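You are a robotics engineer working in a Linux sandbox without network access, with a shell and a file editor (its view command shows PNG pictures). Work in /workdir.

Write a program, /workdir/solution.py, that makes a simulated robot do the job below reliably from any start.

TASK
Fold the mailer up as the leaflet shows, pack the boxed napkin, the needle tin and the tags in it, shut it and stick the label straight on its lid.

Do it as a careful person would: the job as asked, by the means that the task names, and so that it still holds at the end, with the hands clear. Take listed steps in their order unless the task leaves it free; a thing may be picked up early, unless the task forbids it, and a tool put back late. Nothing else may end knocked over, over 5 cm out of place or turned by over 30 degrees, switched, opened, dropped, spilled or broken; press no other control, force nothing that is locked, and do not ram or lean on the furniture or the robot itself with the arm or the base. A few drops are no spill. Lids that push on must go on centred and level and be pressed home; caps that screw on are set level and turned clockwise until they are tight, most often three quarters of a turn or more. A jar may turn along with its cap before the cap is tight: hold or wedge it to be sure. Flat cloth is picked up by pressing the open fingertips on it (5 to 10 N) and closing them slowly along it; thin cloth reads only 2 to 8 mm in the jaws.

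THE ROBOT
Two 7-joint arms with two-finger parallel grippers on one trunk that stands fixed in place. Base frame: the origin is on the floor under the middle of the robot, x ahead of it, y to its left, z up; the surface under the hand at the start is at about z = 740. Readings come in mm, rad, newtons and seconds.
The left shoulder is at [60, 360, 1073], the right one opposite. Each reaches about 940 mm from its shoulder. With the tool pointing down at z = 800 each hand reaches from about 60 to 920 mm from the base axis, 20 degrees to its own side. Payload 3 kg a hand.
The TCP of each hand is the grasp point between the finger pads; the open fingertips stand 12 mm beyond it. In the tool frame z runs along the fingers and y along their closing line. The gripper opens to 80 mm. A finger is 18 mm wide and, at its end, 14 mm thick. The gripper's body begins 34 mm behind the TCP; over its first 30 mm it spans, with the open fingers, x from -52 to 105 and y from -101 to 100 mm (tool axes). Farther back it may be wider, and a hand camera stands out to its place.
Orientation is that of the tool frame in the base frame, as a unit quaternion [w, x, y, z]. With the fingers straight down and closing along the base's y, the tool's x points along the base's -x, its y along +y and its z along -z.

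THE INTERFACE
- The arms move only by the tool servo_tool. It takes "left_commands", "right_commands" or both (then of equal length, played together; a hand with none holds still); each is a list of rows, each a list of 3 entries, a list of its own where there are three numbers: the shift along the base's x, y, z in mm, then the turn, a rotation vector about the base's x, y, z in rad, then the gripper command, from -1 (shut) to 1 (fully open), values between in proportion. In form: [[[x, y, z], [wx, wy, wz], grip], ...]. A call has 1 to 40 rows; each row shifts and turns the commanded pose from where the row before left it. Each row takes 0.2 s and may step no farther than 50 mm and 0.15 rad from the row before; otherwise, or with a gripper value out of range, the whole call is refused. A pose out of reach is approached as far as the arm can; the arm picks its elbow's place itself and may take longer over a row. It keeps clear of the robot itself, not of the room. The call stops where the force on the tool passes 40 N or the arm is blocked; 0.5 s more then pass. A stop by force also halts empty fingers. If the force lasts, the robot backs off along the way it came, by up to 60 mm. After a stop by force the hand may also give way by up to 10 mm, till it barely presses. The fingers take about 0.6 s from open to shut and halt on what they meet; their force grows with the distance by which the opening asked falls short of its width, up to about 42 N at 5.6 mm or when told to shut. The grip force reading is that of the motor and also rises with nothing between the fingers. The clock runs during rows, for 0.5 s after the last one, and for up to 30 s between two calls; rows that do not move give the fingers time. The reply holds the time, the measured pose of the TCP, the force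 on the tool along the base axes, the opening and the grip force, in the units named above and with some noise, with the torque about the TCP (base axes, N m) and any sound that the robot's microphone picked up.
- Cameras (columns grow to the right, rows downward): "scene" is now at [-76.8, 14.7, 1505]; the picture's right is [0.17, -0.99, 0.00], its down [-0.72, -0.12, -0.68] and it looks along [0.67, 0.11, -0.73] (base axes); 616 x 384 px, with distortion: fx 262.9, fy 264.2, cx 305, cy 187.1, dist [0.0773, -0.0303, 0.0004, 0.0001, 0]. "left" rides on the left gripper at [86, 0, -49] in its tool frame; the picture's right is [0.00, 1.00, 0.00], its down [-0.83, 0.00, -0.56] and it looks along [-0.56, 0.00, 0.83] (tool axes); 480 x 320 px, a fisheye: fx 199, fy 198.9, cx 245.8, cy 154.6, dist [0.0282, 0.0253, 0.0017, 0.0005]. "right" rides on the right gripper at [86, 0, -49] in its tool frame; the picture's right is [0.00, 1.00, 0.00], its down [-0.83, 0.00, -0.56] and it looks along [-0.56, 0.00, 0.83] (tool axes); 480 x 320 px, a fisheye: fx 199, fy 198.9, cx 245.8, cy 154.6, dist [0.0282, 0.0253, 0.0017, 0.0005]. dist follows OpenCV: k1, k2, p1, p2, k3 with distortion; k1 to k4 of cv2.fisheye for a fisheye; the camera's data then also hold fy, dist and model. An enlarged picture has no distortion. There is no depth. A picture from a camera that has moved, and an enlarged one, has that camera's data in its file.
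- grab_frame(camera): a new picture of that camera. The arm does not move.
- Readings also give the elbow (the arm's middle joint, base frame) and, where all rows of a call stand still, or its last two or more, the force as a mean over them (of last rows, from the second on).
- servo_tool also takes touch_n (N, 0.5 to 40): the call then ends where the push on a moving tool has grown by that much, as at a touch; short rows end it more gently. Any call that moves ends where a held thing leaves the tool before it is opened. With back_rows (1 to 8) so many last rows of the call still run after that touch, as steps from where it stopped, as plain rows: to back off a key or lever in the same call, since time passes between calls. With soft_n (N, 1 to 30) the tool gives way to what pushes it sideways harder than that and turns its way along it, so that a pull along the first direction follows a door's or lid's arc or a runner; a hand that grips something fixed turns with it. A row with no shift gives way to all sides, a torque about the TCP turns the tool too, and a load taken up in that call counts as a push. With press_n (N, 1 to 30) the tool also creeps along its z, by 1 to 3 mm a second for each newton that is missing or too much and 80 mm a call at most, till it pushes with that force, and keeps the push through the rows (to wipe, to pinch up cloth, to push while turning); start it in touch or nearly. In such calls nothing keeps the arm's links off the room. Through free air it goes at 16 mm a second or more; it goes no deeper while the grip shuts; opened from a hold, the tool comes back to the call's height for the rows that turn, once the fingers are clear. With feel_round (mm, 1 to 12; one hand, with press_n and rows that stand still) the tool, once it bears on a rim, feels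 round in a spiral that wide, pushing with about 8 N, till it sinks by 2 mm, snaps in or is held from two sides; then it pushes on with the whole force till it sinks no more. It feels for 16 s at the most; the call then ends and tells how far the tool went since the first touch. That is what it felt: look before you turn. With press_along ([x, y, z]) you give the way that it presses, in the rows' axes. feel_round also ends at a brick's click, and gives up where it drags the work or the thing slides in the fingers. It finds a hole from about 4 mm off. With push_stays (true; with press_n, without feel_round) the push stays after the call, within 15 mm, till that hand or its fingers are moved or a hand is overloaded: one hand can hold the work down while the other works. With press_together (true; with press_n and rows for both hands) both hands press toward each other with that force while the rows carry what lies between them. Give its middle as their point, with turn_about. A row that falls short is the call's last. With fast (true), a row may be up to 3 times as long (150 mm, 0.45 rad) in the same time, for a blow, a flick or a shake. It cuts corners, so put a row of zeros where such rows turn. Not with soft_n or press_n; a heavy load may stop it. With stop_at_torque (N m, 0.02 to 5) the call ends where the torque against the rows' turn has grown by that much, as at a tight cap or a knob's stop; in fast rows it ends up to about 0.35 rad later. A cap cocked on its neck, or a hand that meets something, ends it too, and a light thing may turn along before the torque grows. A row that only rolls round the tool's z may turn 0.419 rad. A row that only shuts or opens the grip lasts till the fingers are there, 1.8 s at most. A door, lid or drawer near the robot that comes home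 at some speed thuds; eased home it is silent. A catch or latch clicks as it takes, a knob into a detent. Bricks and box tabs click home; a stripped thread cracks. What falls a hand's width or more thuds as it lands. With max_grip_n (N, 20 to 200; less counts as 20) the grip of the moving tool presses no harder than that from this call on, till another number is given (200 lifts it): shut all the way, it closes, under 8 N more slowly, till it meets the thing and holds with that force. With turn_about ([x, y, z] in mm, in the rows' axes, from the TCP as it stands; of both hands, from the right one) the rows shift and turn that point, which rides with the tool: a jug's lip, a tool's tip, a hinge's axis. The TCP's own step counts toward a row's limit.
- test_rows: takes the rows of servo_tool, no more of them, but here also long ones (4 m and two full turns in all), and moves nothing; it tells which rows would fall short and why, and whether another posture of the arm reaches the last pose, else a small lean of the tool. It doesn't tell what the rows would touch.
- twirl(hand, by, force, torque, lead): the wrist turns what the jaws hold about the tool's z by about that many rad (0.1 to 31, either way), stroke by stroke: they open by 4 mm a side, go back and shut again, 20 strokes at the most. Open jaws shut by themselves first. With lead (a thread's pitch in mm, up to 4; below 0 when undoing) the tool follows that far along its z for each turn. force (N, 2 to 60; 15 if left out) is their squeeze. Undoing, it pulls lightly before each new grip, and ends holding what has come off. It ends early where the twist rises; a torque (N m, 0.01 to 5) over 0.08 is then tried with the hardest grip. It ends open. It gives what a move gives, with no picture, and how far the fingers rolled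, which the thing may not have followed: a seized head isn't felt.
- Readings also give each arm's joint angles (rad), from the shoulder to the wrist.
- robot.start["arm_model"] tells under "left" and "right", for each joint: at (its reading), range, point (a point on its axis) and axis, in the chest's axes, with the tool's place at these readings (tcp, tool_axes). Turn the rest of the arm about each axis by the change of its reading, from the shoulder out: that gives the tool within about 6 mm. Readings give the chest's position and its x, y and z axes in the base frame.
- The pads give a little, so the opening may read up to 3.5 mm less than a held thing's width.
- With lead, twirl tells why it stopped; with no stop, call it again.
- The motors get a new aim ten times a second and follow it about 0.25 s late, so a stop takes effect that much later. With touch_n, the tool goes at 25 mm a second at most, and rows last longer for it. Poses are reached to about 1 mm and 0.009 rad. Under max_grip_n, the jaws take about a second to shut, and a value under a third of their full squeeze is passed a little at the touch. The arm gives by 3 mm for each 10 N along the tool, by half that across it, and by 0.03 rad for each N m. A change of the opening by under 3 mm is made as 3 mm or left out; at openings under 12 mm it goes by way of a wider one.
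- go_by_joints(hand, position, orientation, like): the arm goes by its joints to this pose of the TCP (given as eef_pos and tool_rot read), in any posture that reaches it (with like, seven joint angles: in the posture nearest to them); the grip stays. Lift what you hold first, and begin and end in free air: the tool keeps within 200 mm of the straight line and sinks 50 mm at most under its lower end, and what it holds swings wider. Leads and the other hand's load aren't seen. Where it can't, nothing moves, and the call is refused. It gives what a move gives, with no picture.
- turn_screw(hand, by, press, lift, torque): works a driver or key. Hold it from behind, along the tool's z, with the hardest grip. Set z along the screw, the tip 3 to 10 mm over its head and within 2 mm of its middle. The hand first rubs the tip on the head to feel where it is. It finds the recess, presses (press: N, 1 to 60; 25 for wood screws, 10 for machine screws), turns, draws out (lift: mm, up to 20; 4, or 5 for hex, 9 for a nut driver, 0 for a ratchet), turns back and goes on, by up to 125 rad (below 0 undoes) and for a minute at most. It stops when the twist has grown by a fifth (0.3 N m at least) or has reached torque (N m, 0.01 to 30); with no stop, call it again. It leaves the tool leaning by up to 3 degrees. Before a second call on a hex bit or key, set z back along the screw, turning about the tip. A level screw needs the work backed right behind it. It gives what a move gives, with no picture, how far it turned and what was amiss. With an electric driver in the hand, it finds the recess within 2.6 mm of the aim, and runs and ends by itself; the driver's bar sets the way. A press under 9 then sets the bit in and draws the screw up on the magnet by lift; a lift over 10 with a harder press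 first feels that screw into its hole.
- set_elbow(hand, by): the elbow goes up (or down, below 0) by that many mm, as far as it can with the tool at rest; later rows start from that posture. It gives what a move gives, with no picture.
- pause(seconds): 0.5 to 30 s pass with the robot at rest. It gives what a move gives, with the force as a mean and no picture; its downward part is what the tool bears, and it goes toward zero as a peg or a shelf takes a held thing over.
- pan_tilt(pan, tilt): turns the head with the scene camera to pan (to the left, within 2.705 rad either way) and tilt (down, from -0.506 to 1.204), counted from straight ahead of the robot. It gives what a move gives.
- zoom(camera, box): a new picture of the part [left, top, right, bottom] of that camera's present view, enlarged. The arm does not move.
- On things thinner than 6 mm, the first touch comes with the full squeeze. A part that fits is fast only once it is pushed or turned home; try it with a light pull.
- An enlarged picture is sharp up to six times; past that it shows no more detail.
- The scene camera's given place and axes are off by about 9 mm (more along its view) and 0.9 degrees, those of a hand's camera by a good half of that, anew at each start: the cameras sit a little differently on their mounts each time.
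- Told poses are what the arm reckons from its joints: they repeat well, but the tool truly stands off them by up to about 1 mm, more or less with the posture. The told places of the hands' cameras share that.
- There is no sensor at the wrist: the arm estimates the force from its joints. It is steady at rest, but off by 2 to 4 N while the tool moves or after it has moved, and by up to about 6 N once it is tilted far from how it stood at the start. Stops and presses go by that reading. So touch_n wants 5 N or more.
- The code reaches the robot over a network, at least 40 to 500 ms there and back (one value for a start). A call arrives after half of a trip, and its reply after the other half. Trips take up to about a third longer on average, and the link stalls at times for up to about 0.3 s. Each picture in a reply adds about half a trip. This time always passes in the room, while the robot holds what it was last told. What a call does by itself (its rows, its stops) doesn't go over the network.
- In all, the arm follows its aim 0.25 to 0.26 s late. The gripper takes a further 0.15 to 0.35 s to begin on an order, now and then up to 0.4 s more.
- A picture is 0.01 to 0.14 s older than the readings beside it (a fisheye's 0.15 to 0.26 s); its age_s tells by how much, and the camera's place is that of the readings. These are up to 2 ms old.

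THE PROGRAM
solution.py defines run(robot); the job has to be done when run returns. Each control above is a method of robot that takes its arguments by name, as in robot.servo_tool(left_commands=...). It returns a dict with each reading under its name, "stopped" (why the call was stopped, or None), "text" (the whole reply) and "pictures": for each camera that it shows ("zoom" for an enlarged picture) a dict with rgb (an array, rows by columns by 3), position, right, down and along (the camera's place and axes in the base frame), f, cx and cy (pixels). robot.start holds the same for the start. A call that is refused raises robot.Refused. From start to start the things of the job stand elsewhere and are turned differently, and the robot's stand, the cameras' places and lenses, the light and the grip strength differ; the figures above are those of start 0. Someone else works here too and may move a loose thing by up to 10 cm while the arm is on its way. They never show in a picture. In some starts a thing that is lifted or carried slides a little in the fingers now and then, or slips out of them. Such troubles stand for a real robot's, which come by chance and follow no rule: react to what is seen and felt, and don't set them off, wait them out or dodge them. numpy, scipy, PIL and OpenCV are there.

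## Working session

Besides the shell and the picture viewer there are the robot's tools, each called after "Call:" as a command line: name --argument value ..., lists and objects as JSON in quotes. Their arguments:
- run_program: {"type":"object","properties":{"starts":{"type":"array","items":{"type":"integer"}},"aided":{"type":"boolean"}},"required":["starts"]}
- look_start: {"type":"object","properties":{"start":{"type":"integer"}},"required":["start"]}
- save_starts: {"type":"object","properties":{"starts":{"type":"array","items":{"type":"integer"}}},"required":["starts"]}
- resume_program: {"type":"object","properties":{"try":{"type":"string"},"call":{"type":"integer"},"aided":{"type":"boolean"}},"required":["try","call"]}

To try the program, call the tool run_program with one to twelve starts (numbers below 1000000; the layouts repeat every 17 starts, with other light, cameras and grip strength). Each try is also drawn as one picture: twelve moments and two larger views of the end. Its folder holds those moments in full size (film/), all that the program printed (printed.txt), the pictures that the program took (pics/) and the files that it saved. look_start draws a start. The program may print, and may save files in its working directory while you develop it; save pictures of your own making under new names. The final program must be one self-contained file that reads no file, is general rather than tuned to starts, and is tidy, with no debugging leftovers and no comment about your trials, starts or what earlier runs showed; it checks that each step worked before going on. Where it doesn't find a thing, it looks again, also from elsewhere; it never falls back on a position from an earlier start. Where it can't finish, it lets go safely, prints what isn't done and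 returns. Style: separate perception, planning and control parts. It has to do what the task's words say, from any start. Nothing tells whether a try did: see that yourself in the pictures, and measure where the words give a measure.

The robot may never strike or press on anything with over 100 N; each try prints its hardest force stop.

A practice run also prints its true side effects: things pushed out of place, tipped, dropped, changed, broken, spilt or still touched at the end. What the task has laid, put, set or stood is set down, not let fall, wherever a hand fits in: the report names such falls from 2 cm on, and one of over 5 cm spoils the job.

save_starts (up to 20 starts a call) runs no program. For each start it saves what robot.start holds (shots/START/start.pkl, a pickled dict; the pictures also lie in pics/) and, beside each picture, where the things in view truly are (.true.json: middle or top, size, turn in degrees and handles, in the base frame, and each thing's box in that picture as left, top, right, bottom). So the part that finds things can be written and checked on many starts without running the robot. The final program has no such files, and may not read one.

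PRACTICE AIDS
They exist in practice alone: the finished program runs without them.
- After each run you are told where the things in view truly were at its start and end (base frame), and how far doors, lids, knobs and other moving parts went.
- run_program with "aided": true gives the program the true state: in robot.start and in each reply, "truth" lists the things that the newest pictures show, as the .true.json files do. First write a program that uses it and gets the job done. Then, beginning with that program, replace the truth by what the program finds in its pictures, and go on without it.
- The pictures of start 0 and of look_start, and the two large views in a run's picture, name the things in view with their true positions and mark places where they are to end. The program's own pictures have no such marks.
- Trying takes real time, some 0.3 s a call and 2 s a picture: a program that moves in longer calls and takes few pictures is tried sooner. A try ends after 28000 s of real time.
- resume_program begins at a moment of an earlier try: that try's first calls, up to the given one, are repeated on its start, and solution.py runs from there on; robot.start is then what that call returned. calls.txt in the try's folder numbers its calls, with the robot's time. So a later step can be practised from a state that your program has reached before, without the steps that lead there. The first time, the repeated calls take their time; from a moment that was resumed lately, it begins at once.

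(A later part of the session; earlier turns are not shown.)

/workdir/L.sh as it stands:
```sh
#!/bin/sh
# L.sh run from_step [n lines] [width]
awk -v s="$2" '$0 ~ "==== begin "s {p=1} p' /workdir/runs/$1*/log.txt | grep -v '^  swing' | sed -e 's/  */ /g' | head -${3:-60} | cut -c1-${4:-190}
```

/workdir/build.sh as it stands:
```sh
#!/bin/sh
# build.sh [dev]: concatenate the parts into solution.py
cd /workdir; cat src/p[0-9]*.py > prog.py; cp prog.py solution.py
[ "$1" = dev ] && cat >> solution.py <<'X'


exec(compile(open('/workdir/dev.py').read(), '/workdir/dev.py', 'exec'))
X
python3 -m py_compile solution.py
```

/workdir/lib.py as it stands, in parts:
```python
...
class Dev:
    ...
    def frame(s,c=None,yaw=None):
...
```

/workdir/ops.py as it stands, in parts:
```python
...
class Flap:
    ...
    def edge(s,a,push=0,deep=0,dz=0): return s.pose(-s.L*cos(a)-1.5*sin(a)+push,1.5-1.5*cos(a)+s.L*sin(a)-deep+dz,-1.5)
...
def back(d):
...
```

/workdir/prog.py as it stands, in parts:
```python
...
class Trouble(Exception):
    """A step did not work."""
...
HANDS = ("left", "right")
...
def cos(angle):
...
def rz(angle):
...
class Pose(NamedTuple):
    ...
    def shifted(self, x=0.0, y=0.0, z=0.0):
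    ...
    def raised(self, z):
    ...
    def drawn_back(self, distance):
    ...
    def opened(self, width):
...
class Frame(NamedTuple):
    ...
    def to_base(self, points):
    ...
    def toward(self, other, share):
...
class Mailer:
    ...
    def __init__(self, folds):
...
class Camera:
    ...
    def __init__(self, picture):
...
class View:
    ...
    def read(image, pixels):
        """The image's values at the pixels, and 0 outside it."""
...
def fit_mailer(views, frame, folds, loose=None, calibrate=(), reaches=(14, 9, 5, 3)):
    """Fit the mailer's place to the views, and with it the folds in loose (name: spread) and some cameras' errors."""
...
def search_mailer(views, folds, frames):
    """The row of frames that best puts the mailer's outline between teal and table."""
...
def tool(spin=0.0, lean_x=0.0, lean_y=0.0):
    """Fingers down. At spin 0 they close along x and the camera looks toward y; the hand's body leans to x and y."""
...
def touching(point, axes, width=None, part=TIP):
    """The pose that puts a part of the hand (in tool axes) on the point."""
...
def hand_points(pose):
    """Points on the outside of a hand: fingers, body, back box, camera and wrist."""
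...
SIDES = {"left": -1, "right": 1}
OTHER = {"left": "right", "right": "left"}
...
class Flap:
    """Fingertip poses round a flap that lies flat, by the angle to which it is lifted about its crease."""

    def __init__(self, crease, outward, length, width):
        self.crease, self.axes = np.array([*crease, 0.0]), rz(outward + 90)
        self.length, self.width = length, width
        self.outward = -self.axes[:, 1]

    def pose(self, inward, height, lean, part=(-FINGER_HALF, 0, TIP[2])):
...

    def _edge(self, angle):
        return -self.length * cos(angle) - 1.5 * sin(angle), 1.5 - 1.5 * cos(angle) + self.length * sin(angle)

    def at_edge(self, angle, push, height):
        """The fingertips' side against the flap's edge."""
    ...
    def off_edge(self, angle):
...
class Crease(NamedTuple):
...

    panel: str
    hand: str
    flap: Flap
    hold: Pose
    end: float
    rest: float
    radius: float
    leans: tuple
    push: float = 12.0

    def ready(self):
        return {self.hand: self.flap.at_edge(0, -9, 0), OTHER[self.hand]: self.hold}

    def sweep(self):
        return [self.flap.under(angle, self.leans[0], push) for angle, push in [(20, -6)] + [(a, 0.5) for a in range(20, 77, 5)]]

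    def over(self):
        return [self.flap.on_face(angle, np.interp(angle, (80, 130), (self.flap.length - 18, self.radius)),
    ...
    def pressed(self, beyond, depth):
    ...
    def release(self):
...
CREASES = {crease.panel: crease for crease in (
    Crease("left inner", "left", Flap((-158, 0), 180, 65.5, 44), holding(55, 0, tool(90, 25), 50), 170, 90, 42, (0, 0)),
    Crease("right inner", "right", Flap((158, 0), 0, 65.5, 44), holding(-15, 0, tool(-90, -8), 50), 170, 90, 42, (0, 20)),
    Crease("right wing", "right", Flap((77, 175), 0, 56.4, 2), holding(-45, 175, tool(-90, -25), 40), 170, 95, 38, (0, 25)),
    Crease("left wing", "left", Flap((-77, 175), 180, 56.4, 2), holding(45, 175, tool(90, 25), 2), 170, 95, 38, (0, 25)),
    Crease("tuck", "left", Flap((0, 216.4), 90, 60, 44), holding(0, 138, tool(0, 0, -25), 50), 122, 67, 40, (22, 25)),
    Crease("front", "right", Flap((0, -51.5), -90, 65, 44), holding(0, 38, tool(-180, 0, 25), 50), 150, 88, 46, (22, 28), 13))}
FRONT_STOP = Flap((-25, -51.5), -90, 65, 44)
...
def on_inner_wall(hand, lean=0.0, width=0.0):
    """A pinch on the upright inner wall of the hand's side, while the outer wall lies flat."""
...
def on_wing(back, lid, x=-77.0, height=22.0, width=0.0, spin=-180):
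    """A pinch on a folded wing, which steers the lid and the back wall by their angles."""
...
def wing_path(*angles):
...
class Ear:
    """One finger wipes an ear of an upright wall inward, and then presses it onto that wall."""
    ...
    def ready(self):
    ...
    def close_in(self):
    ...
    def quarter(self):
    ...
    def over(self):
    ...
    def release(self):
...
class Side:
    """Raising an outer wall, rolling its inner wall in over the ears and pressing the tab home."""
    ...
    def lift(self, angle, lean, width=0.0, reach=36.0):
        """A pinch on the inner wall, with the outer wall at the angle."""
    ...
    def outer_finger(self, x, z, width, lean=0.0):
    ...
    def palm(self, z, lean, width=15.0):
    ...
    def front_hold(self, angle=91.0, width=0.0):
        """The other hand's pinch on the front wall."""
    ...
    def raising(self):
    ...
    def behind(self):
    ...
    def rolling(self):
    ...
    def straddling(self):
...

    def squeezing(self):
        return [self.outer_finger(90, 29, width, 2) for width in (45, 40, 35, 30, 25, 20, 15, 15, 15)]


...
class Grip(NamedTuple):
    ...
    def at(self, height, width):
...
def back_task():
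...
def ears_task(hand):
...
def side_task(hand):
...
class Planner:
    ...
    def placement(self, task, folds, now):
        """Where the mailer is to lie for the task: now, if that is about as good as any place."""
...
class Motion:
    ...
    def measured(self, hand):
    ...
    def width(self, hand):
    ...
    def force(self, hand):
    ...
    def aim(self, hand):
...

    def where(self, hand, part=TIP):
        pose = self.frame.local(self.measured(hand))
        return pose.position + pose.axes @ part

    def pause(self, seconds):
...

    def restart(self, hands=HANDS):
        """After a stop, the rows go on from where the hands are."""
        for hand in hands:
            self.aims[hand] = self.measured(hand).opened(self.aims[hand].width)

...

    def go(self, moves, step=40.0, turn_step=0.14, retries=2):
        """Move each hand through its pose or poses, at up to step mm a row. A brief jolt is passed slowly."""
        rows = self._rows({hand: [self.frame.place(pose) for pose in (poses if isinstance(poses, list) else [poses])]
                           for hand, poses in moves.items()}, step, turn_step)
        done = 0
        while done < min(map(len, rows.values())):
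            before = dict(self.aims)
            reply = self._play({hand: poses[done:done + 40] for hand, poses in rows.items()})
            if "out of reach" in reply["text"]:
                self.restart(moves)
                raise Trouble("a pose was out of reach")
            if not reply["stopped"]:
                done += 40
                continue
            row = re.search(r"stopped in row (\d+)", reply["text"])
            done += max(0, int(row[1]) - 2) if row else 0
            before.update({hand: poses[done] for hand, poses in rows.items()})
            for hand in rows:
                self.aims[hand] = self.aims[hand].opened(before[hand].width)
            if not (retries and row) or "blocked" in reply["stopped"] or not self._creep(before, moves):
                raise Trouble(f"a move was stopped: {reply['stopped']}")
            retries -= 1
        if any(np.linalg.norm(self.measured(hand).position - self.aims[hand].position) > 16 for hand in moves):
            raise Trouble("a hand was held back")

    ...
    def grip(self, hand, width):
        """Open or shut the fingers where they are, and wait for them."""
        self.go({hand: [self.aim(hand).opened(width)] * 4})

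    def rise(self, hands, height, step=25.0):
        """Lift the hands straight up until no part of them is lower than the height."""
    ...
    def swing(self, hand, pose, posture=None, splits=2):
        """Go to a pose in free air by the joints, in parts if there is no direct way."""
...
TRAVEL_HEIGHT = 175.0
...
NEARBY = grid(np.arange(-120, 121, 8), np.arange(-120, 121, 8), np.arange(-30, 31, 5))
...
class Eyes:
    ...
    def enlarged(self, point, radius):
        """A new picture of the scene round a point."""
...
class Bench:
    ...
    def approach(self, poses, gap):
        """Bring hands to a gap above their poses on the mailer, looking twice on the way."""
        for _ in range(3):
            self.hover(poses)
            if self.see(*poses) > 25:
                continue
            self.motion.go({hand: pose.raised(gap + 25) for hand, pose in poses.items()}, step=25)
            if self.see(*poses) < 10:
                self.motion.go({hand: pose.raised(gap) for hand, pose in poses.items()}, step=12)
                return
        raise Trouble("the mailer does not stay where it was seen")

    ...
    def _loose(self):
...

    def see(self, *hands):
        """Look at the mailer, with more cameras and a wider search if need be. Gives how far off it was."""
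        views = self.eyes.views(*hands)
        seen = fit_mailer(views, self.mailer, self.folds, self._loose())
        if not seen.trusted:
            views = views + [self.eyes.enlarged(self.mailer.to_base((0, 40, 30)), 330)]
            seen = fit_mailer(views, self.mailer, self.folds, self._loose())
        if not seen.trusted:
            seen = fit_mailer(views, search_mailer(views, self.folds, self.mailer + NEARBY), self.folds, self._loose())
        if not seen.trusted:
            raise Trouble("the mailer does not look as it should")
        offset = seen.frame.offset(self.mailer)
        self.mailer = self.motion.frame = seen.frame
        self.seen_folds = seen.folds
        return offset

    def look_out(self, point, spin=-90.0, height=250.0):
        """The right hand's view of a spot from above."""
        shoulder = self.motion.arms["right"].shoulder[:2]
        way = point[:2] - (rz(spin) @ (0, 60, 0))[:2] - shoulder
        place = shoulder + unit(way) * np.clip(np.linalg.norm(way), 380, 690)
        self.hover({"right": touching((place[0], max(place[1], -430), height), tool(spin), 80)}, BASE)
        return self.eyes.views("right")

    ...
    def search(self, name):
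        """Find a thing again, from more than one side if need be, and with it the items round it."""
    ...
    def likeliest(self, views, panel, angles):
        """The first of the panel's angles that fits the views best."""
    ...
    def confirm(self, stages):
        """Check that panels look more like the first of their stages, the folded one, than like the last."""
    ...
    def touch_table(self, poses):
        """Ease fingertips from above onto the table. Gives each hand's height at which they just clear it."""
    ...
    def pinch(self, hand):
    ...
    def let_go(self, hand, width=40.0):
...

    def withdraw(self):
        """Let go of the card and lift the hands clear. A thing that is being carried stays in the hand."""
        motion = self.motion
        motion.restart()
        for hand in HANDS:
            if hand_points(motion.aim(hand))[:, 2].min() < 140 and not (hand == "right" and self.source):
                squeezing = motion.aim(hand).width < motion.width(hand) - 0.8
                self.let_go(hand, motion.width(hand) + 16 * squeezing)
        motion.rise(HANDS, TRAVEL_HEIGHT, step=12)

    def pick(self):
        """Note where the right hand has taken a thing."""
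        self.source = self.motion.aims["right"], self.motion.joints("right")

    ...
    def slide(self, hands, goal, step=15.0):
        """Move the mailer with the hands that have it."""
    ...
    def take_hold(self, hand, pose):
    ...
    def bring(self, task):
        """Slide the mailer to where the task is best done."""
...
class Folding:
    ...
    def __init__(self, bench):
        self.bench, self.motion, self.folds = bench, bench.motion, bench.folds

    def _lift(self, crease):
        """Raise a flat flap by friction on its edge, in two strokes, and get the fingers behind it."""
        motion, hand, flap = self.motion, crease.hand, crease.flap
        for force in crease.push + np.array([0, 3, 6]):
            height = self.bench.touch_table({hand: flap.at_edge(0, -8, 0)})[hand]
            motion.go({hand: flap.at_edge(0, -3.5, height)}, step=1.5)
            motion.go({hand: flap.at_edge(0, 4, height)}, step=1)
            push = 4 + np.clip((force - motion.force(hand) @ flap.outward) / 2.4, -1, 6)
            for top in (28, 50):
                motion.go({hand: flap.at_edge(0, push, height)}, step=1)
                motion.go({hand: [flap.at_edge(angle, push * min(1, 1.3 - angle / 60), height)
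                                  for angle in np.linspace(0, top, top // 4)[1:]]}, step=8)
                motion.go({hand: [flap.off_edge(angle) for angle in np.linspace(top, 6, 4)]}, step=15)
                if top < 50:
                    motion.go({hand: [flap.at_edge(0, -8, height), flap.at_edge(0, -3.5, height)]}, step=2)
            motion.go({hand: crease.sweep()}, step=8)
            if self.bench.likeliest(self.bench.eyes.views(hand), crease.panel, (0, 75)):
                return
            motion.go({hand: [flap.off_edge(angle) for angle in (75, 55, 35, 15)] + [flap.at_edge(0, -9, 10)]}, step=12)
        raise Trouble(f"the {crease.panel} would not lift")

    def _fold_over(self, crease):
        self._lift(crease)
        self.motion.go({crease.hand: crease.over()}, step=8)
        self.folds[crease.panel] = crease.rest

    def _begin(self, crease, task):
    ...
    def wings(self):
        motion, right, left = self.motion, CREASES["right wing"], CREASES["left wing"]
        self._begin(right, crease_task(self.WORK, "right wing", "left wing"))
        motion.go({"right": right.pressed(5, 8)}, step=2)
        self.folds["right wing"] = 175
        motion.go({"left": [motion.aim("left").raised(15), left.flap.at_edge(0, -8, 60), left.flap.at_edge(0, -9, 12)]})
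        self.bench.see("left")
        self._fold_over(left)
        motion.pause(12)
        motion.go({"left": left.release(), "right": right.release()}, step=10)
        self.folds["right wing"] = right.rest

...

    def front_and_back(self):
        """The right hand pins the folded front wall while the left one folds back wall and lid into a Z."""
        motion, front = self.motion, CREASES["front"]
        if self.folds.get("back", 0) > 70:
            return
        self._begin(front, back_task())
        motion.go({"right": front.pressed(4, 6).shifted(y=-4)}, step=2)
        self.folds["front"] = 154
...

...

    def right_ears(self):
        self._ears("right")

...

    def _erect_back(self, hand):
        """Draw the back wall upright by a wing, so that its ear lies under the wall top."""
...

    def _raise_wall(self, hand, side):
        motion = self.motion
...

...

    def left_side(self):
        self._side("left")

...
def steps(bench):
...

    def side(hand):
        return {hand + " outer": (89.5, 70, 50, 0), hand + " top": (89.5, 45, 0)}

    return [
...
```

```bash
cd /workdir && F='s/ li[0-9]* / /; s/ lw[0-9]*//; s/ T6[0-9]//; s/ rw[0-9]*//'; ./L.sh 088_start10 right_inner 26 150 | sed "$F"; ./L.sh 088_start10 front_and 60 150 | grep -A14 "_fold_over" | sed "$F";  ./L.sh 088_start10 left_side 42 170 | tail -22 | sed 's/ rfe.*//; s/ lw[0-9]*//; s/ T6[0-9]//'
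```

```text
==== begin right_inner_wall
 hover:1470 t123 l at(-262,-1,176) lag(-1,0,1) F(2,-1,2) w44 r at(128,-1,179) lag(-1,0,0) F(-4,-2,-1) w50 | lt6 li90
 hover:1476 t128 r at(241,0,175) lag(0,0,0) F(1,-3,1) w44 l at(-7,0,176) lag(-1,0,0) F(0,-1,-1) w50 | li90
 SEE see:1537 2 (488,203,-90) sup 349 mis 0.01 err[-0.2 0.5] yaw-0.1 li94/90
 approach:1484 t132 r at(241,0,35) lag(0,0,0) F(1,-1,0) w44 l at(-7,0,40) lag(0,0,0) F(0,0,0) w50 | li90
 SEE see:1537 2 (488,202,-90) sup 165 mis 0.01 err[-1.5 1.5] yaw-0.3 li90/90
 approach:1486 t134 r at(241,0,10) lag(0,0,0) F(-1,-1,0) w44 l at(-7,0,15) lag(0,0,0) F(1,-1,2) w50 | 
 bear_down:1631 t135 l at(-7,0,8) lag(0,0,1) F(1,-2,1) w50 | 
 bear_down:1633 t137 l at(-7,0,4) lag(0,2,6) F(2,0,11) w50 | 
 bear_down:1636 t138 l at(-7,0,4) lag(1,3,10) F(2,-1,22) w50 | 
 touch_table:1617 t139 r at(240,0,4) lag(0,0,1) F(-2,-1,-1) w44 | 
 touch_table:1618 t141 r at(240,0,1) lag(0,0,3) F(-1,-4,7) w44 | 
 touch_table:1624 t142 r at(240,0,2) lag(0,0,0) F(-2,-2,0) w44 | 
 _lift:1716 t144 r at(235,0,2) lag(0,0,0) F(0,-2,0) w44 | 
 _lift:1717 t146 r at(229,0,2) lag(1,0,0) F(1,-2,2) w44 | 
 _lift:1720 t147 r at(229,0,2) lag(5,0,0) F(9,-3,4) w44 | 
 _lift:1721 t149 r at(221,0,33) lag(2,0,1) F(8,-1,1) w44 | rt14 ri14
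 _lift:1723 t150 r at(240,0,9) lag(0,0,1) F(-1,-3,2) w44 | 
 _lift:1725 t152 r at(236,0,2) lag(0,0,0) F(0,0,1) w44 | 
 _lift:1720 t155 r at(228,1,2) lag(4,1,0) F(9,-4,1) w44 | 
 _lift:1721 t158 r at(206,0,52) lag(0,0,0) F(0,-1,-2) w44 | rt7
 _lift:1723 t160 r at(240,0,8) lag(1,0,0) F(-2,0,1) w44 | rt7
 ! _lift:1726 ['stopped in row 10 (left hand): the force on the tool passed its limit at 40 N (the readings are from after the stop); the commanded po
 STOP _lift:1726 stopped in row 10 (left hand): the force on the tool passed its limit 
 _lift:1726 t168 r at(186,0,46) lag(1,0,0) F(0,0,0) w44 | rt9 ri2
 LIKE _lift:1727 right inner 75 true 2 {0: -1069, 75: 0}
 _fold_over:1734 t507 r at(0,-13,31) lag(0,-1,4) F(-4,-5,8) w44 | F140 lfe-9 rfe-9
 front_and_back:1776 t509 r at(-1,-12,27) lag(-1,3,10) F(-2,2,17) w44 | F144 lfe-21 rfe-21
 front_and_back:1778 t511 l at(-2,30,124) lag(0,0,0) F(-2,-1,2) w50 | F146 lt4 lfe-22 rfe-22
 front_and_back:1780 t513 l at(-72,166,75) lag(0,0,0) F(0,-2,0) w50 | F147 lfe-24 rfe-24
 SEE see:1537 1 (487,196,-34) sup 132 mis 0.14 err[-2.4 1.4] yaw-0.8/103/67 F155/147
 front_and_back:1783 t516 l at(-72,167,22) lag(0,1,0) F(2,-2,0) w50 | F147 lfe-24 rfe-24
 front_and_back:1784 t518 l at(-74,167,12) lag(0,0,0) F(1,-2,0) w50 | F147 lfe-25 rfe-25
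 pinch:1639 t520 l at(-75,167,12) lag(-1,0,0) F(-1,0,0) w3 | F147 lfe-26 rfe-26
 front_and_back:1786 t528 l at(-78,134,67) lag(-1,4,3) F(-4,9,3) w3 | F149 B54 L-53 lfe-31 rfe-31
 front_and_back:1787 t530 l at(-77,156,41) lag(0,0,0) F(1,-2,0) w3 | F149 B26 L-26 lfe-31 rfe-31
 front_and_back:1788 t534 r at(0,-77,42) lag(0,0,-1) F(-3,1,2) w44 | F89 B24 L-25 lfe-15 rfe-15
 front_and_back:1789 t539 r at(-26,-61,7) lag(-1,1,-1) F(-3,0,2) w44 | F89 B24 L-24 lfe-15 rfe-15
 front_and_back:1790 t549 l at(-77,38,52) lag(0,3,7) F(-3,10,21) w3 | F111 B144 L-140 lt4 lfe-15 lbe-16
 front_and_back:1792 t565 l at(-78,88,83) lag(-1,0,0) F(0,-1,-1) w3 | F93 B93 L-101 lfe-15 lbe-9 rfe-15
 let_go:1644 t566 l at(-78,88,83) lag(-1,0,0) F(1,-2,-1) w40 | F89 B79 L-90 lfe-15 lbe-9 rfe-15
 pinch:1639 t783 r at(48,-51,46) lag(0,0,0) F(-3,-2,2) w3 | F91 lt4 li86 lfe93 lbe89 ri83
 _side:1870 t784 r at(48,-51,46) lag(0,0,3) F(-3,-3,9) w3 | F91 lt4 li86 lfe93 lbe89 ri83
 _erect_back:1832 t787 l at(-73,133,65) lag(0,-1,0) F(2,-1,2) w50 | F91 B67 L-85 lbe89 ri83
 pinch:1639 t789 l at(-74,133,65) lag(-1,-1,0) F(1,1,1) w3 | F91 B68 L-87 lbe89 ri83
 _erect_back:1835 t792 l at(-74,114,69) lag(-1,0,2) F(-1,1,5) w3 | F91 B86 L-105 lbe89 ri83
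 _erect_back:1837 t795 l at(-74,119,68) lag(-1,0,2) F(-1,-1,5) w3 | F91 B81 L-101 lbe89 ri83
 _erect_back:1838 t798 l at(-74,119,68) lag(-1,0,2) F(1,-2,2) w40 | F91 B79 L-90 lbe89 ri83
 _erect_back:1839 t799 l at(-73,118,137) lag(0,-1,0) F(3,-1,-2) w40 | F91 B79 L-90 rt7 ri83
 _raise_wall:1844 t802 l at(-160,22,38) lag(0,0,0) F(2,-1,1) w50 | F91 lt4 li86 lfe93 lbe89 ri83
 pinch:1639 t804 l at(-160,21,38) lag(0,0,0) F(3,-1,1) w3 | F91 lt4 li85 lfe93 lbe89 ri83
 _raise_wall:1846 t810 l at(-108,21,105) lag(0,-1,0) F(2,0,0) w3 | F91 lo86 lt2 li-27 lfe93 lbe89
 _raise_wall:1848 t821 l at(-130,21,97) lag(0,-1,1) F(2,1,0) w3 | F91 lo54 lt6 li29 lfe93 lbe88
 _raise_wall:1849 t824 l at(-130,21,145) lag(0,-1,0) F(2,0,0) w40 | F91 B79 lt6 li13 lbe88 rt7 ri83
 _side:1876 t826 l at(-210,5,98) lag(0,-1,0) F(2,-2,2) w62 | F91 B79 lo48 lt6 li13 rt7 ri83
 _side:1877 t832 l at(-77,6,78) lag(0,0,0) F(0,0,1) w62 | F91 B79 lo90 lt12 li74 lfe93 lbe90
 _side:1878 t835 l at(-67,5,29) lag(0,0,0) F(-1,0,2) w45 | F91 B79 lo89 lt13 li125 lfe93 lbe89
 _side:1879 t838 l at(-82,5,29) lag(1,-1,0) F(4,-2,0) w16 | F91 B79 lo90 lt45 li124 lfe91 lbe90
 ! _press_tab:1853 ['stopped in row 14 (left hand): the held thing left the tool; the commanded pose is now the measured one']
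 STOP _press_tab:1853 stopped in row 14 (left hand): the held thing left the tool; the comma
 _press_tab:1853 t847 l at(-89,7,25) lag(2,1,6) F(8,-5,12) w17 | F91 B79 lo90 lt61 li119 lfe90 lbe90
 _press_tab:1857 t848 l at(-89,7,25) lag(2,1,8) F(7,-8,20) w17 | F91 B79 lo90 lt62 li117 lfe90 lbe90
 _press_tab:1857 t849 l at(-89,7,25) lag(2,1,11) F(6,-10,27) w17 | F90 B80 lo90 lt64 li116 lfe90 lbe90
```

```bash
cd /workdir && for r in 088_start0 088_start10; do grep -E "==== begin|_lift:17(17|20|21|23|26) " runs/$r/log.txt | grep -v STOP | python3 -c "
import sys,re
o='';want=''
K={'left_inner_wall':('lt','li'),'right_inner_wall':('rt','ri'),'wings':('lw','rw'),'tuck_flap':('T',),'front_and_back':('F',)}
for l in sys.stdin:
    if 'begin' in l: want=K.get(l.split()[2],()); o+='\n'+l.split()[2][:7] if want else ''; continue
    m=re.search(r'_lift:17(\d\d) .*lag\((\S+)\) F\((\S+)\).*\|(.*)',l)
    if not m: continue
    a=' '.join(w for w in m[4].split() if re.match('(%s)-?\d'%'|'.join(want),w))
    o+={'17':'\n   c:%s F%s'%(m[2],m[3]),'20':' | p:%s F%s'%(m[2],m[3]),'21':' up:%s [%s]'%(m[2],a),'23':' rest[%s]'%a,'26':' sweep[%s]'%a}[m[1]]
print(o)"; done; ./L.sh 088_start0 front_and 60 150 | grep -A14 "_fold_over" | sed 's/ li[0-9]* / /; s/ lw[0-9]*//; s/ T6[0-9]//; s/ rw[0-9]*//' | grep -E "1786|1790|1792|pinch|SEE"
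```

```text
left_in
   c:-4,0,1 F-9,-1,0 | p:-5,0,1 F-10,-1,0 up:-3,0,2 [lt14 li15] rest[] | p:-5,-1,1 F-9,-1,-1 up:-2,0,2 [lt25 li23] rest[lt7 li6] sweep[lt23 li52]
right_i
   c:4,1,1 F10,1,2 | p:5,1,1 F12,1,3 up:3,0,0 [rt14 ri14] rest[] | p:4,1,0 F7,2,2 up:2,1,1 [rt18 ri32] rest[rt3 ri10] sweep[rt15 ri59]
wings
   c:4,0,1 F7,2,0 | p:5,0,1 F10,2,1 up:3,0,1 [rw28] rest[rw8] | p:4,0,0 F9,0,3 up:0,0,1 [rw51] rest[rw21] sweep[rw74]
   c:-4,0,1 F-8,-4,0 | p:-5,0,1 F-8,-2,-1 up:-3,0,1 [lw30 rw172] rest[lw9 rw172] | p:-5,0,0 F-8,-5,-2 up:-1,0,1 [lw52 rw172] rest[lw22 rw172] sweep[lw74 rw172]
tuck_fl
   c:0,3,2 F-3,6,-1 | p:0,5,2 F-4,10,-1 up:0,-1,1 [T7] rest[T7] | p:0,4,2 F-2,5,1 up:0,0,0 [T48] rest[T20] sweep[T76]
front_a
   c:0,-3,1 F3,-9,3 | p:0,-4,0 F3,-10,3 up:-1,-5,-1 [F17] rest[] | p:0,-3,0 F1,-7,2 up:-1,-3,-1 [F44] rest[F17] sweep[F69]

left_in
   c:-4,-1,1 F-7,0,1 | p:-5,0,1 F-10,0,1 up:-3,0,2 [lt14 li14] rest[] | p:-5,0,1 F-10,-1,1 up:-1,0,1 [lt15 li34] rest[li11] sweep[lt11 li64]
right_i
   c:1,0,0 F1,-2,2 | p:5,0,0 F9,-3,4 up:2,0,1 [rt14 ri14] rest[] | p:4,1,0 F9,-4,1 up:0,0,0 [rt7] rest[rt7] sweep[rt9 ri2]
   c:1,0,1 F3,-1,1 | p:4,0,0 F10,-2,3 up:1,0,1 [rt19 ri8] rest[rt9 ri2] | p:4,0,0 F9,-1,3 up:1,0,1 [rt25 ri13] rest[rt8] sweep[rt26 ri47]
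wings
   c:3,0,1 F5,-3,3 | p:5,0,1 F8,-2,1 up:3,0,0 [rw27] rest[rw7] | p:4,-1,0 F9,-5,2 up:0,-1,1 [rw14] rest[rw14] sweep[rw71]
   c:-7,1,0 F-12,-1,0 | p:-7,1,0 F-12,0,0 up:-5,1,1 [lw30 rw172] rest[lw9 rw172] | p:-7,1,0 F-11,-2,1 up:-1,1,-1 [lw56 rw172] rest[lw24 rw172] sweep[lw79 rw172]
tuck_fl
   c:0,5,2 F2,7,0 | p:0,6,2 F0,11,0 up:0,4,3 [T29] rest[T9] | p:0,5,3 F-1,10,2 up:0,1,1 [T50] rest[T21] sweep[T79]
front_a
   c:0,-3,0 F-1,-11,4 | p:0,-3,0 F-2,-11,4 up:0,-4,-1 [F16] rest[] | p:0,-2,0 F-2,-7,1 up:-1,-1,0 [F9] rest[F9] sweep[F67]
 SEE see:1537 1 (518,223,-35) sup 113 mis 0.02 err[0.6 1. ] yaw0.1/101/67 F156/148
 pinch:1639 t503 l at(-74,167,12) lag(0,0,0) F(-5,1,0) w3 | F149 lfe-28 rfe-28
 front_and_back:1786 t511 l at(-76,132,64) lag(1,2,0) F(-4,4,-3) w3 | F151 B59 L-63 lfe-36 rfe-36
 front_and_back:1790 t533 l at(-75,39,56) lag(2,4,11) F(-4,12,28) w3 | F105 B147 L-136 lt9 lfe-18 lbe-20
 front_and_back:1792 t549 l at(-76,88,82) lag(1,0,0) F(-2,-2,-2) w3 | F94 B98 L-95 lfe-18 lbe-24 rfe-18<string>:9: SyntaxWarning: invalid escape sequence '\d'
<string>:9: SyntaxWarning: invalid escape sequence '\d'
```

```bash
cd /workdir && cat > ed.py <<'E'
def edit(f,*pairs):
    f='/workdir/src/'+[x for x in __import__('os').listdir('/workdir/src') if x.startswith(f)][0] if not f.endswith('.py') else f
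    s=open(f).read()
    for a,b in pairs:
        if isinstance(a,tuple):
            assert s.count(a[0])==1,(f,a[0],s.count(a[0]))
            i=s.index(a[0]); j=s.index(a[1],i+1) if a[1] else len(s); s=s[:i]+b+s[j:]
        else:
            assert s.count(a)==1,(f,a,s.count(a)); s=s.replace(a,b)
    open(f,'w').write(s)
E
python3 - <<'E'
from ed import edit
edit('p6',
("""    def go(self, moves, step=40.0, turn_step=0.14, retries=2):
        \"\"\"Move each hand through its pose or poses, at up to step mm a row. A brief jolt is passed slowly.\"\"\"
""","""    def go(self, moves, step=40.0, turn_step=0.14, slack=16.0):
        \"\"\"Move each hand through its pose or poses, at up to step mm a row. A brief jolt is passed slowly.\"\"\"
"""),
("        done = 0\n","        done, retries = 0, 2\n"),
("if any(np.linalg.norm(self.measured(hand).position - self.aims[hand].position) > 16 for hand in moves):","if any(np.linalg.norm(self.lag(hand)) > slack for hand in moves):"),
("    def where(self","""    def lag(self, hand):
        \"\"\"How far the hand is pushed off its aim.\"\"\"
        return (self.measured(hand).position - self.aims[hand].position) @ self.frame.axes

    def where(self"""),
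("opened(width)] * 4})","opened(width)] * 4}, slack=np.inf)"),
)
s=open('src/p6_control.py').read().replace("restart(","_restart("); open('src/p6_control.py','w').write(s)
edit('p4',
("""    def _edge(self, angle):""","""    def shifted(self, inward):
        return Flap((self.crease - inward * self.outward)[:2], self.heading, self.length, self.width)

    def _edge(self, angle):"""),
("""    def __init__(self, crease, outward, length, width):
        self.crease, self.axes = np.array([*crease, 0.0]), rz(outward + 90)
        self.length, self.width = length, width
""","""    def __init__(self, crease, heading, length, width):
        self.crease, self.axes = np.array([*crease, 0.0]), rz(heading + 90)
        self.heading, self.length, self.width = heading, length, width
"""),
("    leans: tuple\n    push: float = 12.0\n","    leans: tuple\n"),
("(22, 28), 13))}","(22, 28)))}"),
("""    def squeezing(self):""","""    def regaining(self):
        \"\"\"Straddling a wall that has been rolled in before and has sprung back.\"\"\"
        return [self.outer_finger(*way) for way in ((200, 120, 62, 35), (200, 38, 62, 35), (91, 45, 62, 35),
                                                    (91, 42, 56, 18), (90, 29, 45, 2))]

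    def squeezing(self):"""),
)
edit('p7',
("""            if self.see(*poses) < 10:""","""            if self.see(*poses, known=300) < 12:"""),
(("    def see(self","    def look_out"),'''    def see(self, *hands, known=0):
        """Look at the mailer, with more cameras and a wider search if need be. Gives how far off it was.

        Unless it has moved, its earlier place counts like so many known points of its outline.
        """
        views = self.eyes.views(*hands)
        seen = fit_mailer(views, self.mailer, self.folds, self._loose())
        if not seen.trusted or seen.support < 200 and seen.frame.offset(self.mailer) > 12:
            views = views + [self.eyes.enlarged(self.mailer.to_base((0, 40, 30)), 330)]
            seen = fit_mailer(views, self.mailer, self.folds, self._loose())
        if not seen.trusted:
            seen = fit_mailer(views, search_mailer(views, self.folds, self.mailer + NEARBY), self.folds, self._loose())
        if not seen.trusted:
            raise Trouble("the mailer does not look as it should")
        offset = seen.frame.offset(self.mailer)
        self.mailer = self.motion.frame = seen.frame.toward(self.mailer, (offset < 12) * known / (known + seen.support))
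        self.seen_folds = seen.folds
        return offset

'''),
(("    def withdraw(self","    def pick(self"),'''    def withdraw(self):
        """Let go of the card and lift the hands clear. A thing that is being carried stays in the hand."""
        motion = self.motion
        motion.go({hand: motion.aim(hand).shifted(*motion.lag(hand)) for hand in HANDS}, step=3, slack=np.inf)
        for hand in HANDS:
            if hand_points(motion.aim(hand))[:, 2].min() < 140 and not (hand == "right" and self.source):
                squeezing = motion.aim(hand).width < motion.width(hand) - 0.8
                self.let_go(hand, motion.width(hand) + 16 * squeezing)
        motion.rise(HANDS, TRAVEL_HEIGHT, step=12)

'''),
("""        self.bench, self.motion, self.folds = bench, bench.motion, bench.folds
""","""        self.bench, self.motion, self.folds = bench, bench.motion, bench.folds
        self.done = set()
"""),
(("    def _lift(self","    def _fold_over"),'''    def _feel_edge(self, hand, flap):
        """Set the fingertips on the table and against a flat flap's edge. Gives their height and the flap as felt."""
        motion = self.motion
        height = self.bench.touch_table({hand: flap.at_edge(0, -8, 0)})[hand]
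        motion.go({hand: flap.at_edge(0, -3.5, height)}, step=1.5)
        for push in (3, 5, 7, 9):
            motion.go({hand: flap.at_edge(0, push, height)}, step=1)
            lag = motion.lag(hand) @ flap.outward
            if lag > 2.5:
                break
        return height, flap.shifted(np.clip(push - lag - 0.3, -4, 6))

    def _lift(self, crease):
        """Raise a flat flap by friction on its edge, in two strokes, and get the fingers behind it."""
        motion, hand = self.motion, crease.hand
        for push in (5.3, 6.5, 7.5):
            height, flap = self._feel_edge(hand, crease.flap)
            for top in (28, 50):
                motion.go({hand: flap.at_edge(0, push, height)}, step=1)
                motion.go({hand: [flap.at_edge(angle, push * min(1, 1.4 - angle / 60), height)
                                  for angle in np.linspace(0, top, top // 4)[1:]]}, step=8)
                motion.go({hand: [flap.off_edge(angle) for angle in np.linspace(top, 6, 4)]}, step=15)
                if top < 50:
                    motion.go({hand: [flap.at_edge(0, -8, height), flap.at_edge(0, -3.5, height)]}, step=2)
            motion.go({hand: crease._replace(flap=flap).sweep()}, step=8)
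            if self.bench.likeliest(self.bench.eyes.views(hand), crease.panel, (0, 75)):
                return
            motion.go({hand: [flap.off_edge(angle) for angle in (75, 55, 35, 15)] + [flap.at_edge(0, -9, 10)]}, step=12)
            self.bench.see(*HANDS)
        raise Trouble(f"the {crease.panel} would not lift")

'''),
("""        self.bench.see("left")
        self._fold_over(left)""","""        self.bench.see("left", known=150)
        self._fold_over(left)"""),
(("    def front_and_back(self","    def right_ears"),'''    def _take_wing(self):
        """The left hand pinches its wing. Gives the angles that the back wall and the lid are at."""
        motion, start = self.motion, (self.folds.get("back", 0), self.folds.get("lid", 0))
        motion.rise(["left"], 120)
        motion.swing("left", on_wing(*start, -72, 125))
        motion.go({"left": on_wing(*start, -72, 85, 50)})
        self.bench.see("left", known=150)
        motion.go({"left": on_wing(*start, -72, 32, 50)}, step=20)
        motion.go({"left": on_wing(*start, -74, 22, 50)}, step=1)
        self.bench.pinch("left")
        return start

    def front_and_back(self):
        """The right hand folds the front wall and pins it while the left one folds back wall and lid into a Z."""
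        motion, front = self.motion, CREASES["front"]
        if self.folds.get("back", 0) < 30:
            self._begin(front, back_task())
            motion.go({"right": front.pressed(4, 6).shifted(y=-4)}, step=2)
            self.folds["front"] = 154
            motion.go({"left": wing_path(self._take_wing(), (22, 0), (35, -45), (65, -72))}, step=4, turn_step=0.05)
            motion.go({"left": wing_path((65, -72), (34, -42))}, step=6)
            motion.go({"right": front.release()}, step=6)
            start = 34, -42
        else:
            self.bench.approach({"right": FRONT_STOP.pose(-14, 12, 30)}, 10)
            start = self._take_wing()
        motion.go({"right": [FRONT_STOP.pose(-14, 12, 30), FRONT_STOP.pose(-2.5, 12, 30)]}, step=3)
        motion.go({"left": wing_path(start, (95, -98), (130, -122), (162, -146))}, step=4, turn_step=0.05, slack=20)
        motion.pause(12)
        motion.go({"left": wing_path((162, -146), (130, -122), (100, -92))}, step=6, turn_step=0.05)
        self.bench.let_go("left")
        motion.go({"right": FRONT_STOP.pose(-20, 12, 30)})
        self.folds.update({"front": 90, "back": 82, "lid": -88, "left wing": 90})
        self.folds.update({f"{hand} {end} ear": -20 for hand in HANDS for end in ("front", "back")})

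    def _ears(self, hand):
        """One hand folds both ears of its side while the other holds the far inner wall."""
        bench, motion, holder = self.bench, self.motion, OTHER[hand]
        goal = bench.planner.placement(ears_task(hand), self.folds, bench.mailer)
        bench.take_hold(holder, on_inner_wall(holder, width=50))
        bench.slide([holder], goal)
        motion.go({holder: [on_inner_wall(holder, lean) for lean in (6, 12)]}, step=3, turn_step=0.07)
        ears = Ear(hand, "back"), Ear(hand, "front")
        motion.swing(hand, ears[0].ready().raised(120))
        motion.go({hand: ears[0].ready().raised(100)})
        bench.see(hand)
        for ear in ears:
            if ear.panel in self.done and self.folds[ear.panel] > 0:
                continue
            motion.go({hand: ear.ready().raised(110)})
            motion.go({hand: ear.ready()}, step=20)
            motion.go({hand: ear.close_in()}, step=5)
            motion.go({hand: ear.quarter()}, turn_step=0.1)
            motion.go({hand: ear.over()}, step=4, slack=8)
            motion.pause(6)
            motion.go({hand: ear.release()}, step=10)
            motion.rise([hand], 150)
            self.folds.update({ear.panel: 92, ear.wall: ear.wall_rest})
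            self.done.add(ear.panel)
        motion.go({holder: on_inner_wall(holder)}, step=3, turn_step=0.07)
        bench.let_go(holder)

'''),
(("    def _erect_back(self","    def left_side"),'''    def _draw_back_wall(self, hand, back, lid):
        """Draw the back wall upright by a wing, so that its ears lie under the wall tops."""
        motion = self.motion
        grip = on_wing(back, lid, SIDES[hand] * 73, 36, 50, spin=0)
        motion.go({hand: [grip.raised(75), grip]}, step=20)
        self.bench.pinch(hand)
        motion.go({hand: motion.aim(hand).shifted(y=-3 - 65 * cos(back), z=2)}, step=2)

    def _leave_wing(self, hand):
        self.motion.go({hand: self.motion.aim(hand).shifted(y=5)}, step=2)
        self.let_go(hand)

    def _raise_wall(self, hand, side):
        """Crease the outer wall, roll the inner wall in and straddle the two."""
        motion = self.motion
        motion.go({hand: [side.lift(0, 0, 50).raised(110), side.lift(0, 0, 50)]}, step=20)
        self.bench.pinch(hand)
        motion.go({hand: side.raising()[:4]}, step=5, turn_step=0.07, slack=9)
        motion.go({hand: side.raising()[4:]}, step=5, turn_step=0.07)
        motion.pause(8)
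        motion.go({hand: [side.lift(72, -15), side.lift(54, 0)]}, step=5, turn_step=0.06)
        motion.go({hand: [side.lift(54, 0, width) for width in (20, 40, 40, 40)] + [side.lift(54, 0, 40, 85)]}, step=15)
        motion.go({hand: side.behind()}, step=20)
        motion.go({hand: side.rolling()}, step=6)
        motion.go({hand: side.straddling()}, step=4)

    def _press_tab(self, hand, side):
        """The palm presses the wall top flat until the tab clicks into its slot, and then once more."""
        motion, clicks = self.motion, self.motion.clicks
        for lean in (-9, -13, -6):
            motion.go({hand: [side.palm(65, 2), side.palm(65, lean)]}, step=1, turn_step=0.02)
            for height in (62, 59, 56, 53, 51):
                if motion.clicks > clicks and height < 59 or motion.force(hand)[2] > 28:
                    break
                motion.go({hand: side.palm(height, lean)}, step=1, slack=20)
            motion.go({hand: side.palm(70, -5)}, step=2)
            if motion.clicks > clicks:
                break
        motion.go({hand: [side.palm(height, -7) for height in (66, 59, 59, 70)]}, step=1.5)

    def _side(self, hand):
        """One hand locks its wall while the other holds the front wall, or the back one as long as that is loose."""
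        bench, motion, side, holder = self.bench, self.motion, Side(hand), OTHER[hand]
        bench.bring(side_task(hand))
        bench.approach({hand: side.lift(0, 0, 50).raised(60), holder: side.front_hold(80, 50).drawn_back(60)}, 0)
        motion.go({holder: side.front_hold(80, 50)}, step=20)
        motion.go({holder: [side.front_hold(*way) for way in ((83, 30), (86, 20), (88, 10), (91, 0))]}, step=2)
        bench.pinch(holder)
        motion.go({holder: side.front_hold().raised(-3)}, step=2)
        self.folds["front"] = 90
        if self.folds["back"] < 75:
            self._draw_back_wall(hand, bench.seen_folds["back"], bench.seen_folds["lid"])
            motion.go({hand: motion.aim(hand).shifted(y=9)}, step=2)
            bench.let_go(hand)
            motion.rise([hand], 140)
            self.folds["back"] = 81
        if self.folds.get(hand + " outer", 0) < 25:
            self._raise_wall(hand, side)
        else:
            motion.go({hand: side.regaining()}, step=6)
        motion.go({hand: side.squeezing()})
        if "back" not in bench.fixed:
            bench.let_go(holder)
            motion.go({holder: [motion.aim(holder).shifted(x=-40 * side.side, z=60),
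                                touching((-135 * side.side, 60, 160), tool(), 50)]}, step=25)
            self._draw_back_wall(holder, 81, -90)
        self._press_tab(hand, side)
        motion.go({hand: [side.palm(72, 0, 26)] * 3 + [side.palm(150, 0, 26).shifted(x=3 * side.side)]}, step=15)
        bench.let_go(holder)
        locked = ["front", "back", *(f"{hand} {part}" for part in ("outer", "top", "inner", "front ear", "back ear"))]
        self.folds.update(dict.fromkeys(locked, 89.5))
        bench.confirm({hand + " outer": (89.5, 55)})
        bench.fixed.update(locked)

'''),
(("    def _leave_wing(self","    def _raise_wall"),""),
)
edit('p9',
("""    def side(hand):
        return {hand + " outer": (89.5, 70, 50, 0), hand + " top": (89.5, 45, 0)}
""","""    def side(hand):
        return {hand + " outer": (89.5, 50, 0), hand + " top": (89.5, 45, 0)}
"""))
E
./build.sh dev; sed -n '/def _draw_back_wall/,/def _raise_wall/p' prog.py | head -12
```

```text
    def _draw_back_wall(self, hand, back, lid):
        """Draw the back wall upright by a wing, so that its ears lie under the wall tops."""
        motion = self.motion
        grip = on_wing(back, lid, SIDES[hand] * 73, 36, 50, spin=0)
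        motion.go({hand: [grip.raised(75), grip]}, step=20)
        self.bench.pinch(hand)
        motion.go({hand: motion.aim(hand).shifted(y=-3 - 65 * cos(back), z=2)}, step=2)

    def _raise_wall(self, hand, side):
```

```bash
cd /workdir && ls && wc -l src/*.py && cat cfg.json && cat build.sh && ls runs | tail -5
```

```text
L.sh
S.sh
__pycache__
build.sh
c.py
c2.py
cfg.json
dev.py
ed.py
fitk.py
gap.py
geo.py
items.py
layouts.py
lib.py
model.py
old_solution.py
ops.py
pics
place1.py
prog.py
runs
sheet.py
shots
show.sh
solution.py
src
start0
state
view
z.sh
   255 src/p1_geometry.py
   319 src/p2_perception.py
   120 src/p3_planning.py
   402 src/p4_moves.py
   171 src/p5_planner.py
   153 src/p6_control.py
   517 src/p7_job.py
   231 src/p8_rest.py
    80 src/p9_run.py
  2248 total
{}
#!/bin/sh
# build.sh [dev]: concatenate the parts into solution.py
cd /workdir; cat src/p[0-9]*.py > prog.py; cp prog.py solution.py
[ "$1" = dev ] && cat >> solution.py <<'X'


exec(compile(open('/workdir/dev.py').read(), '/workdir/dev.py', 'exec'))
X
python3 -m py_compile solution.py
085_start15
086_start15
087_start15
088_start0
088_start10
```

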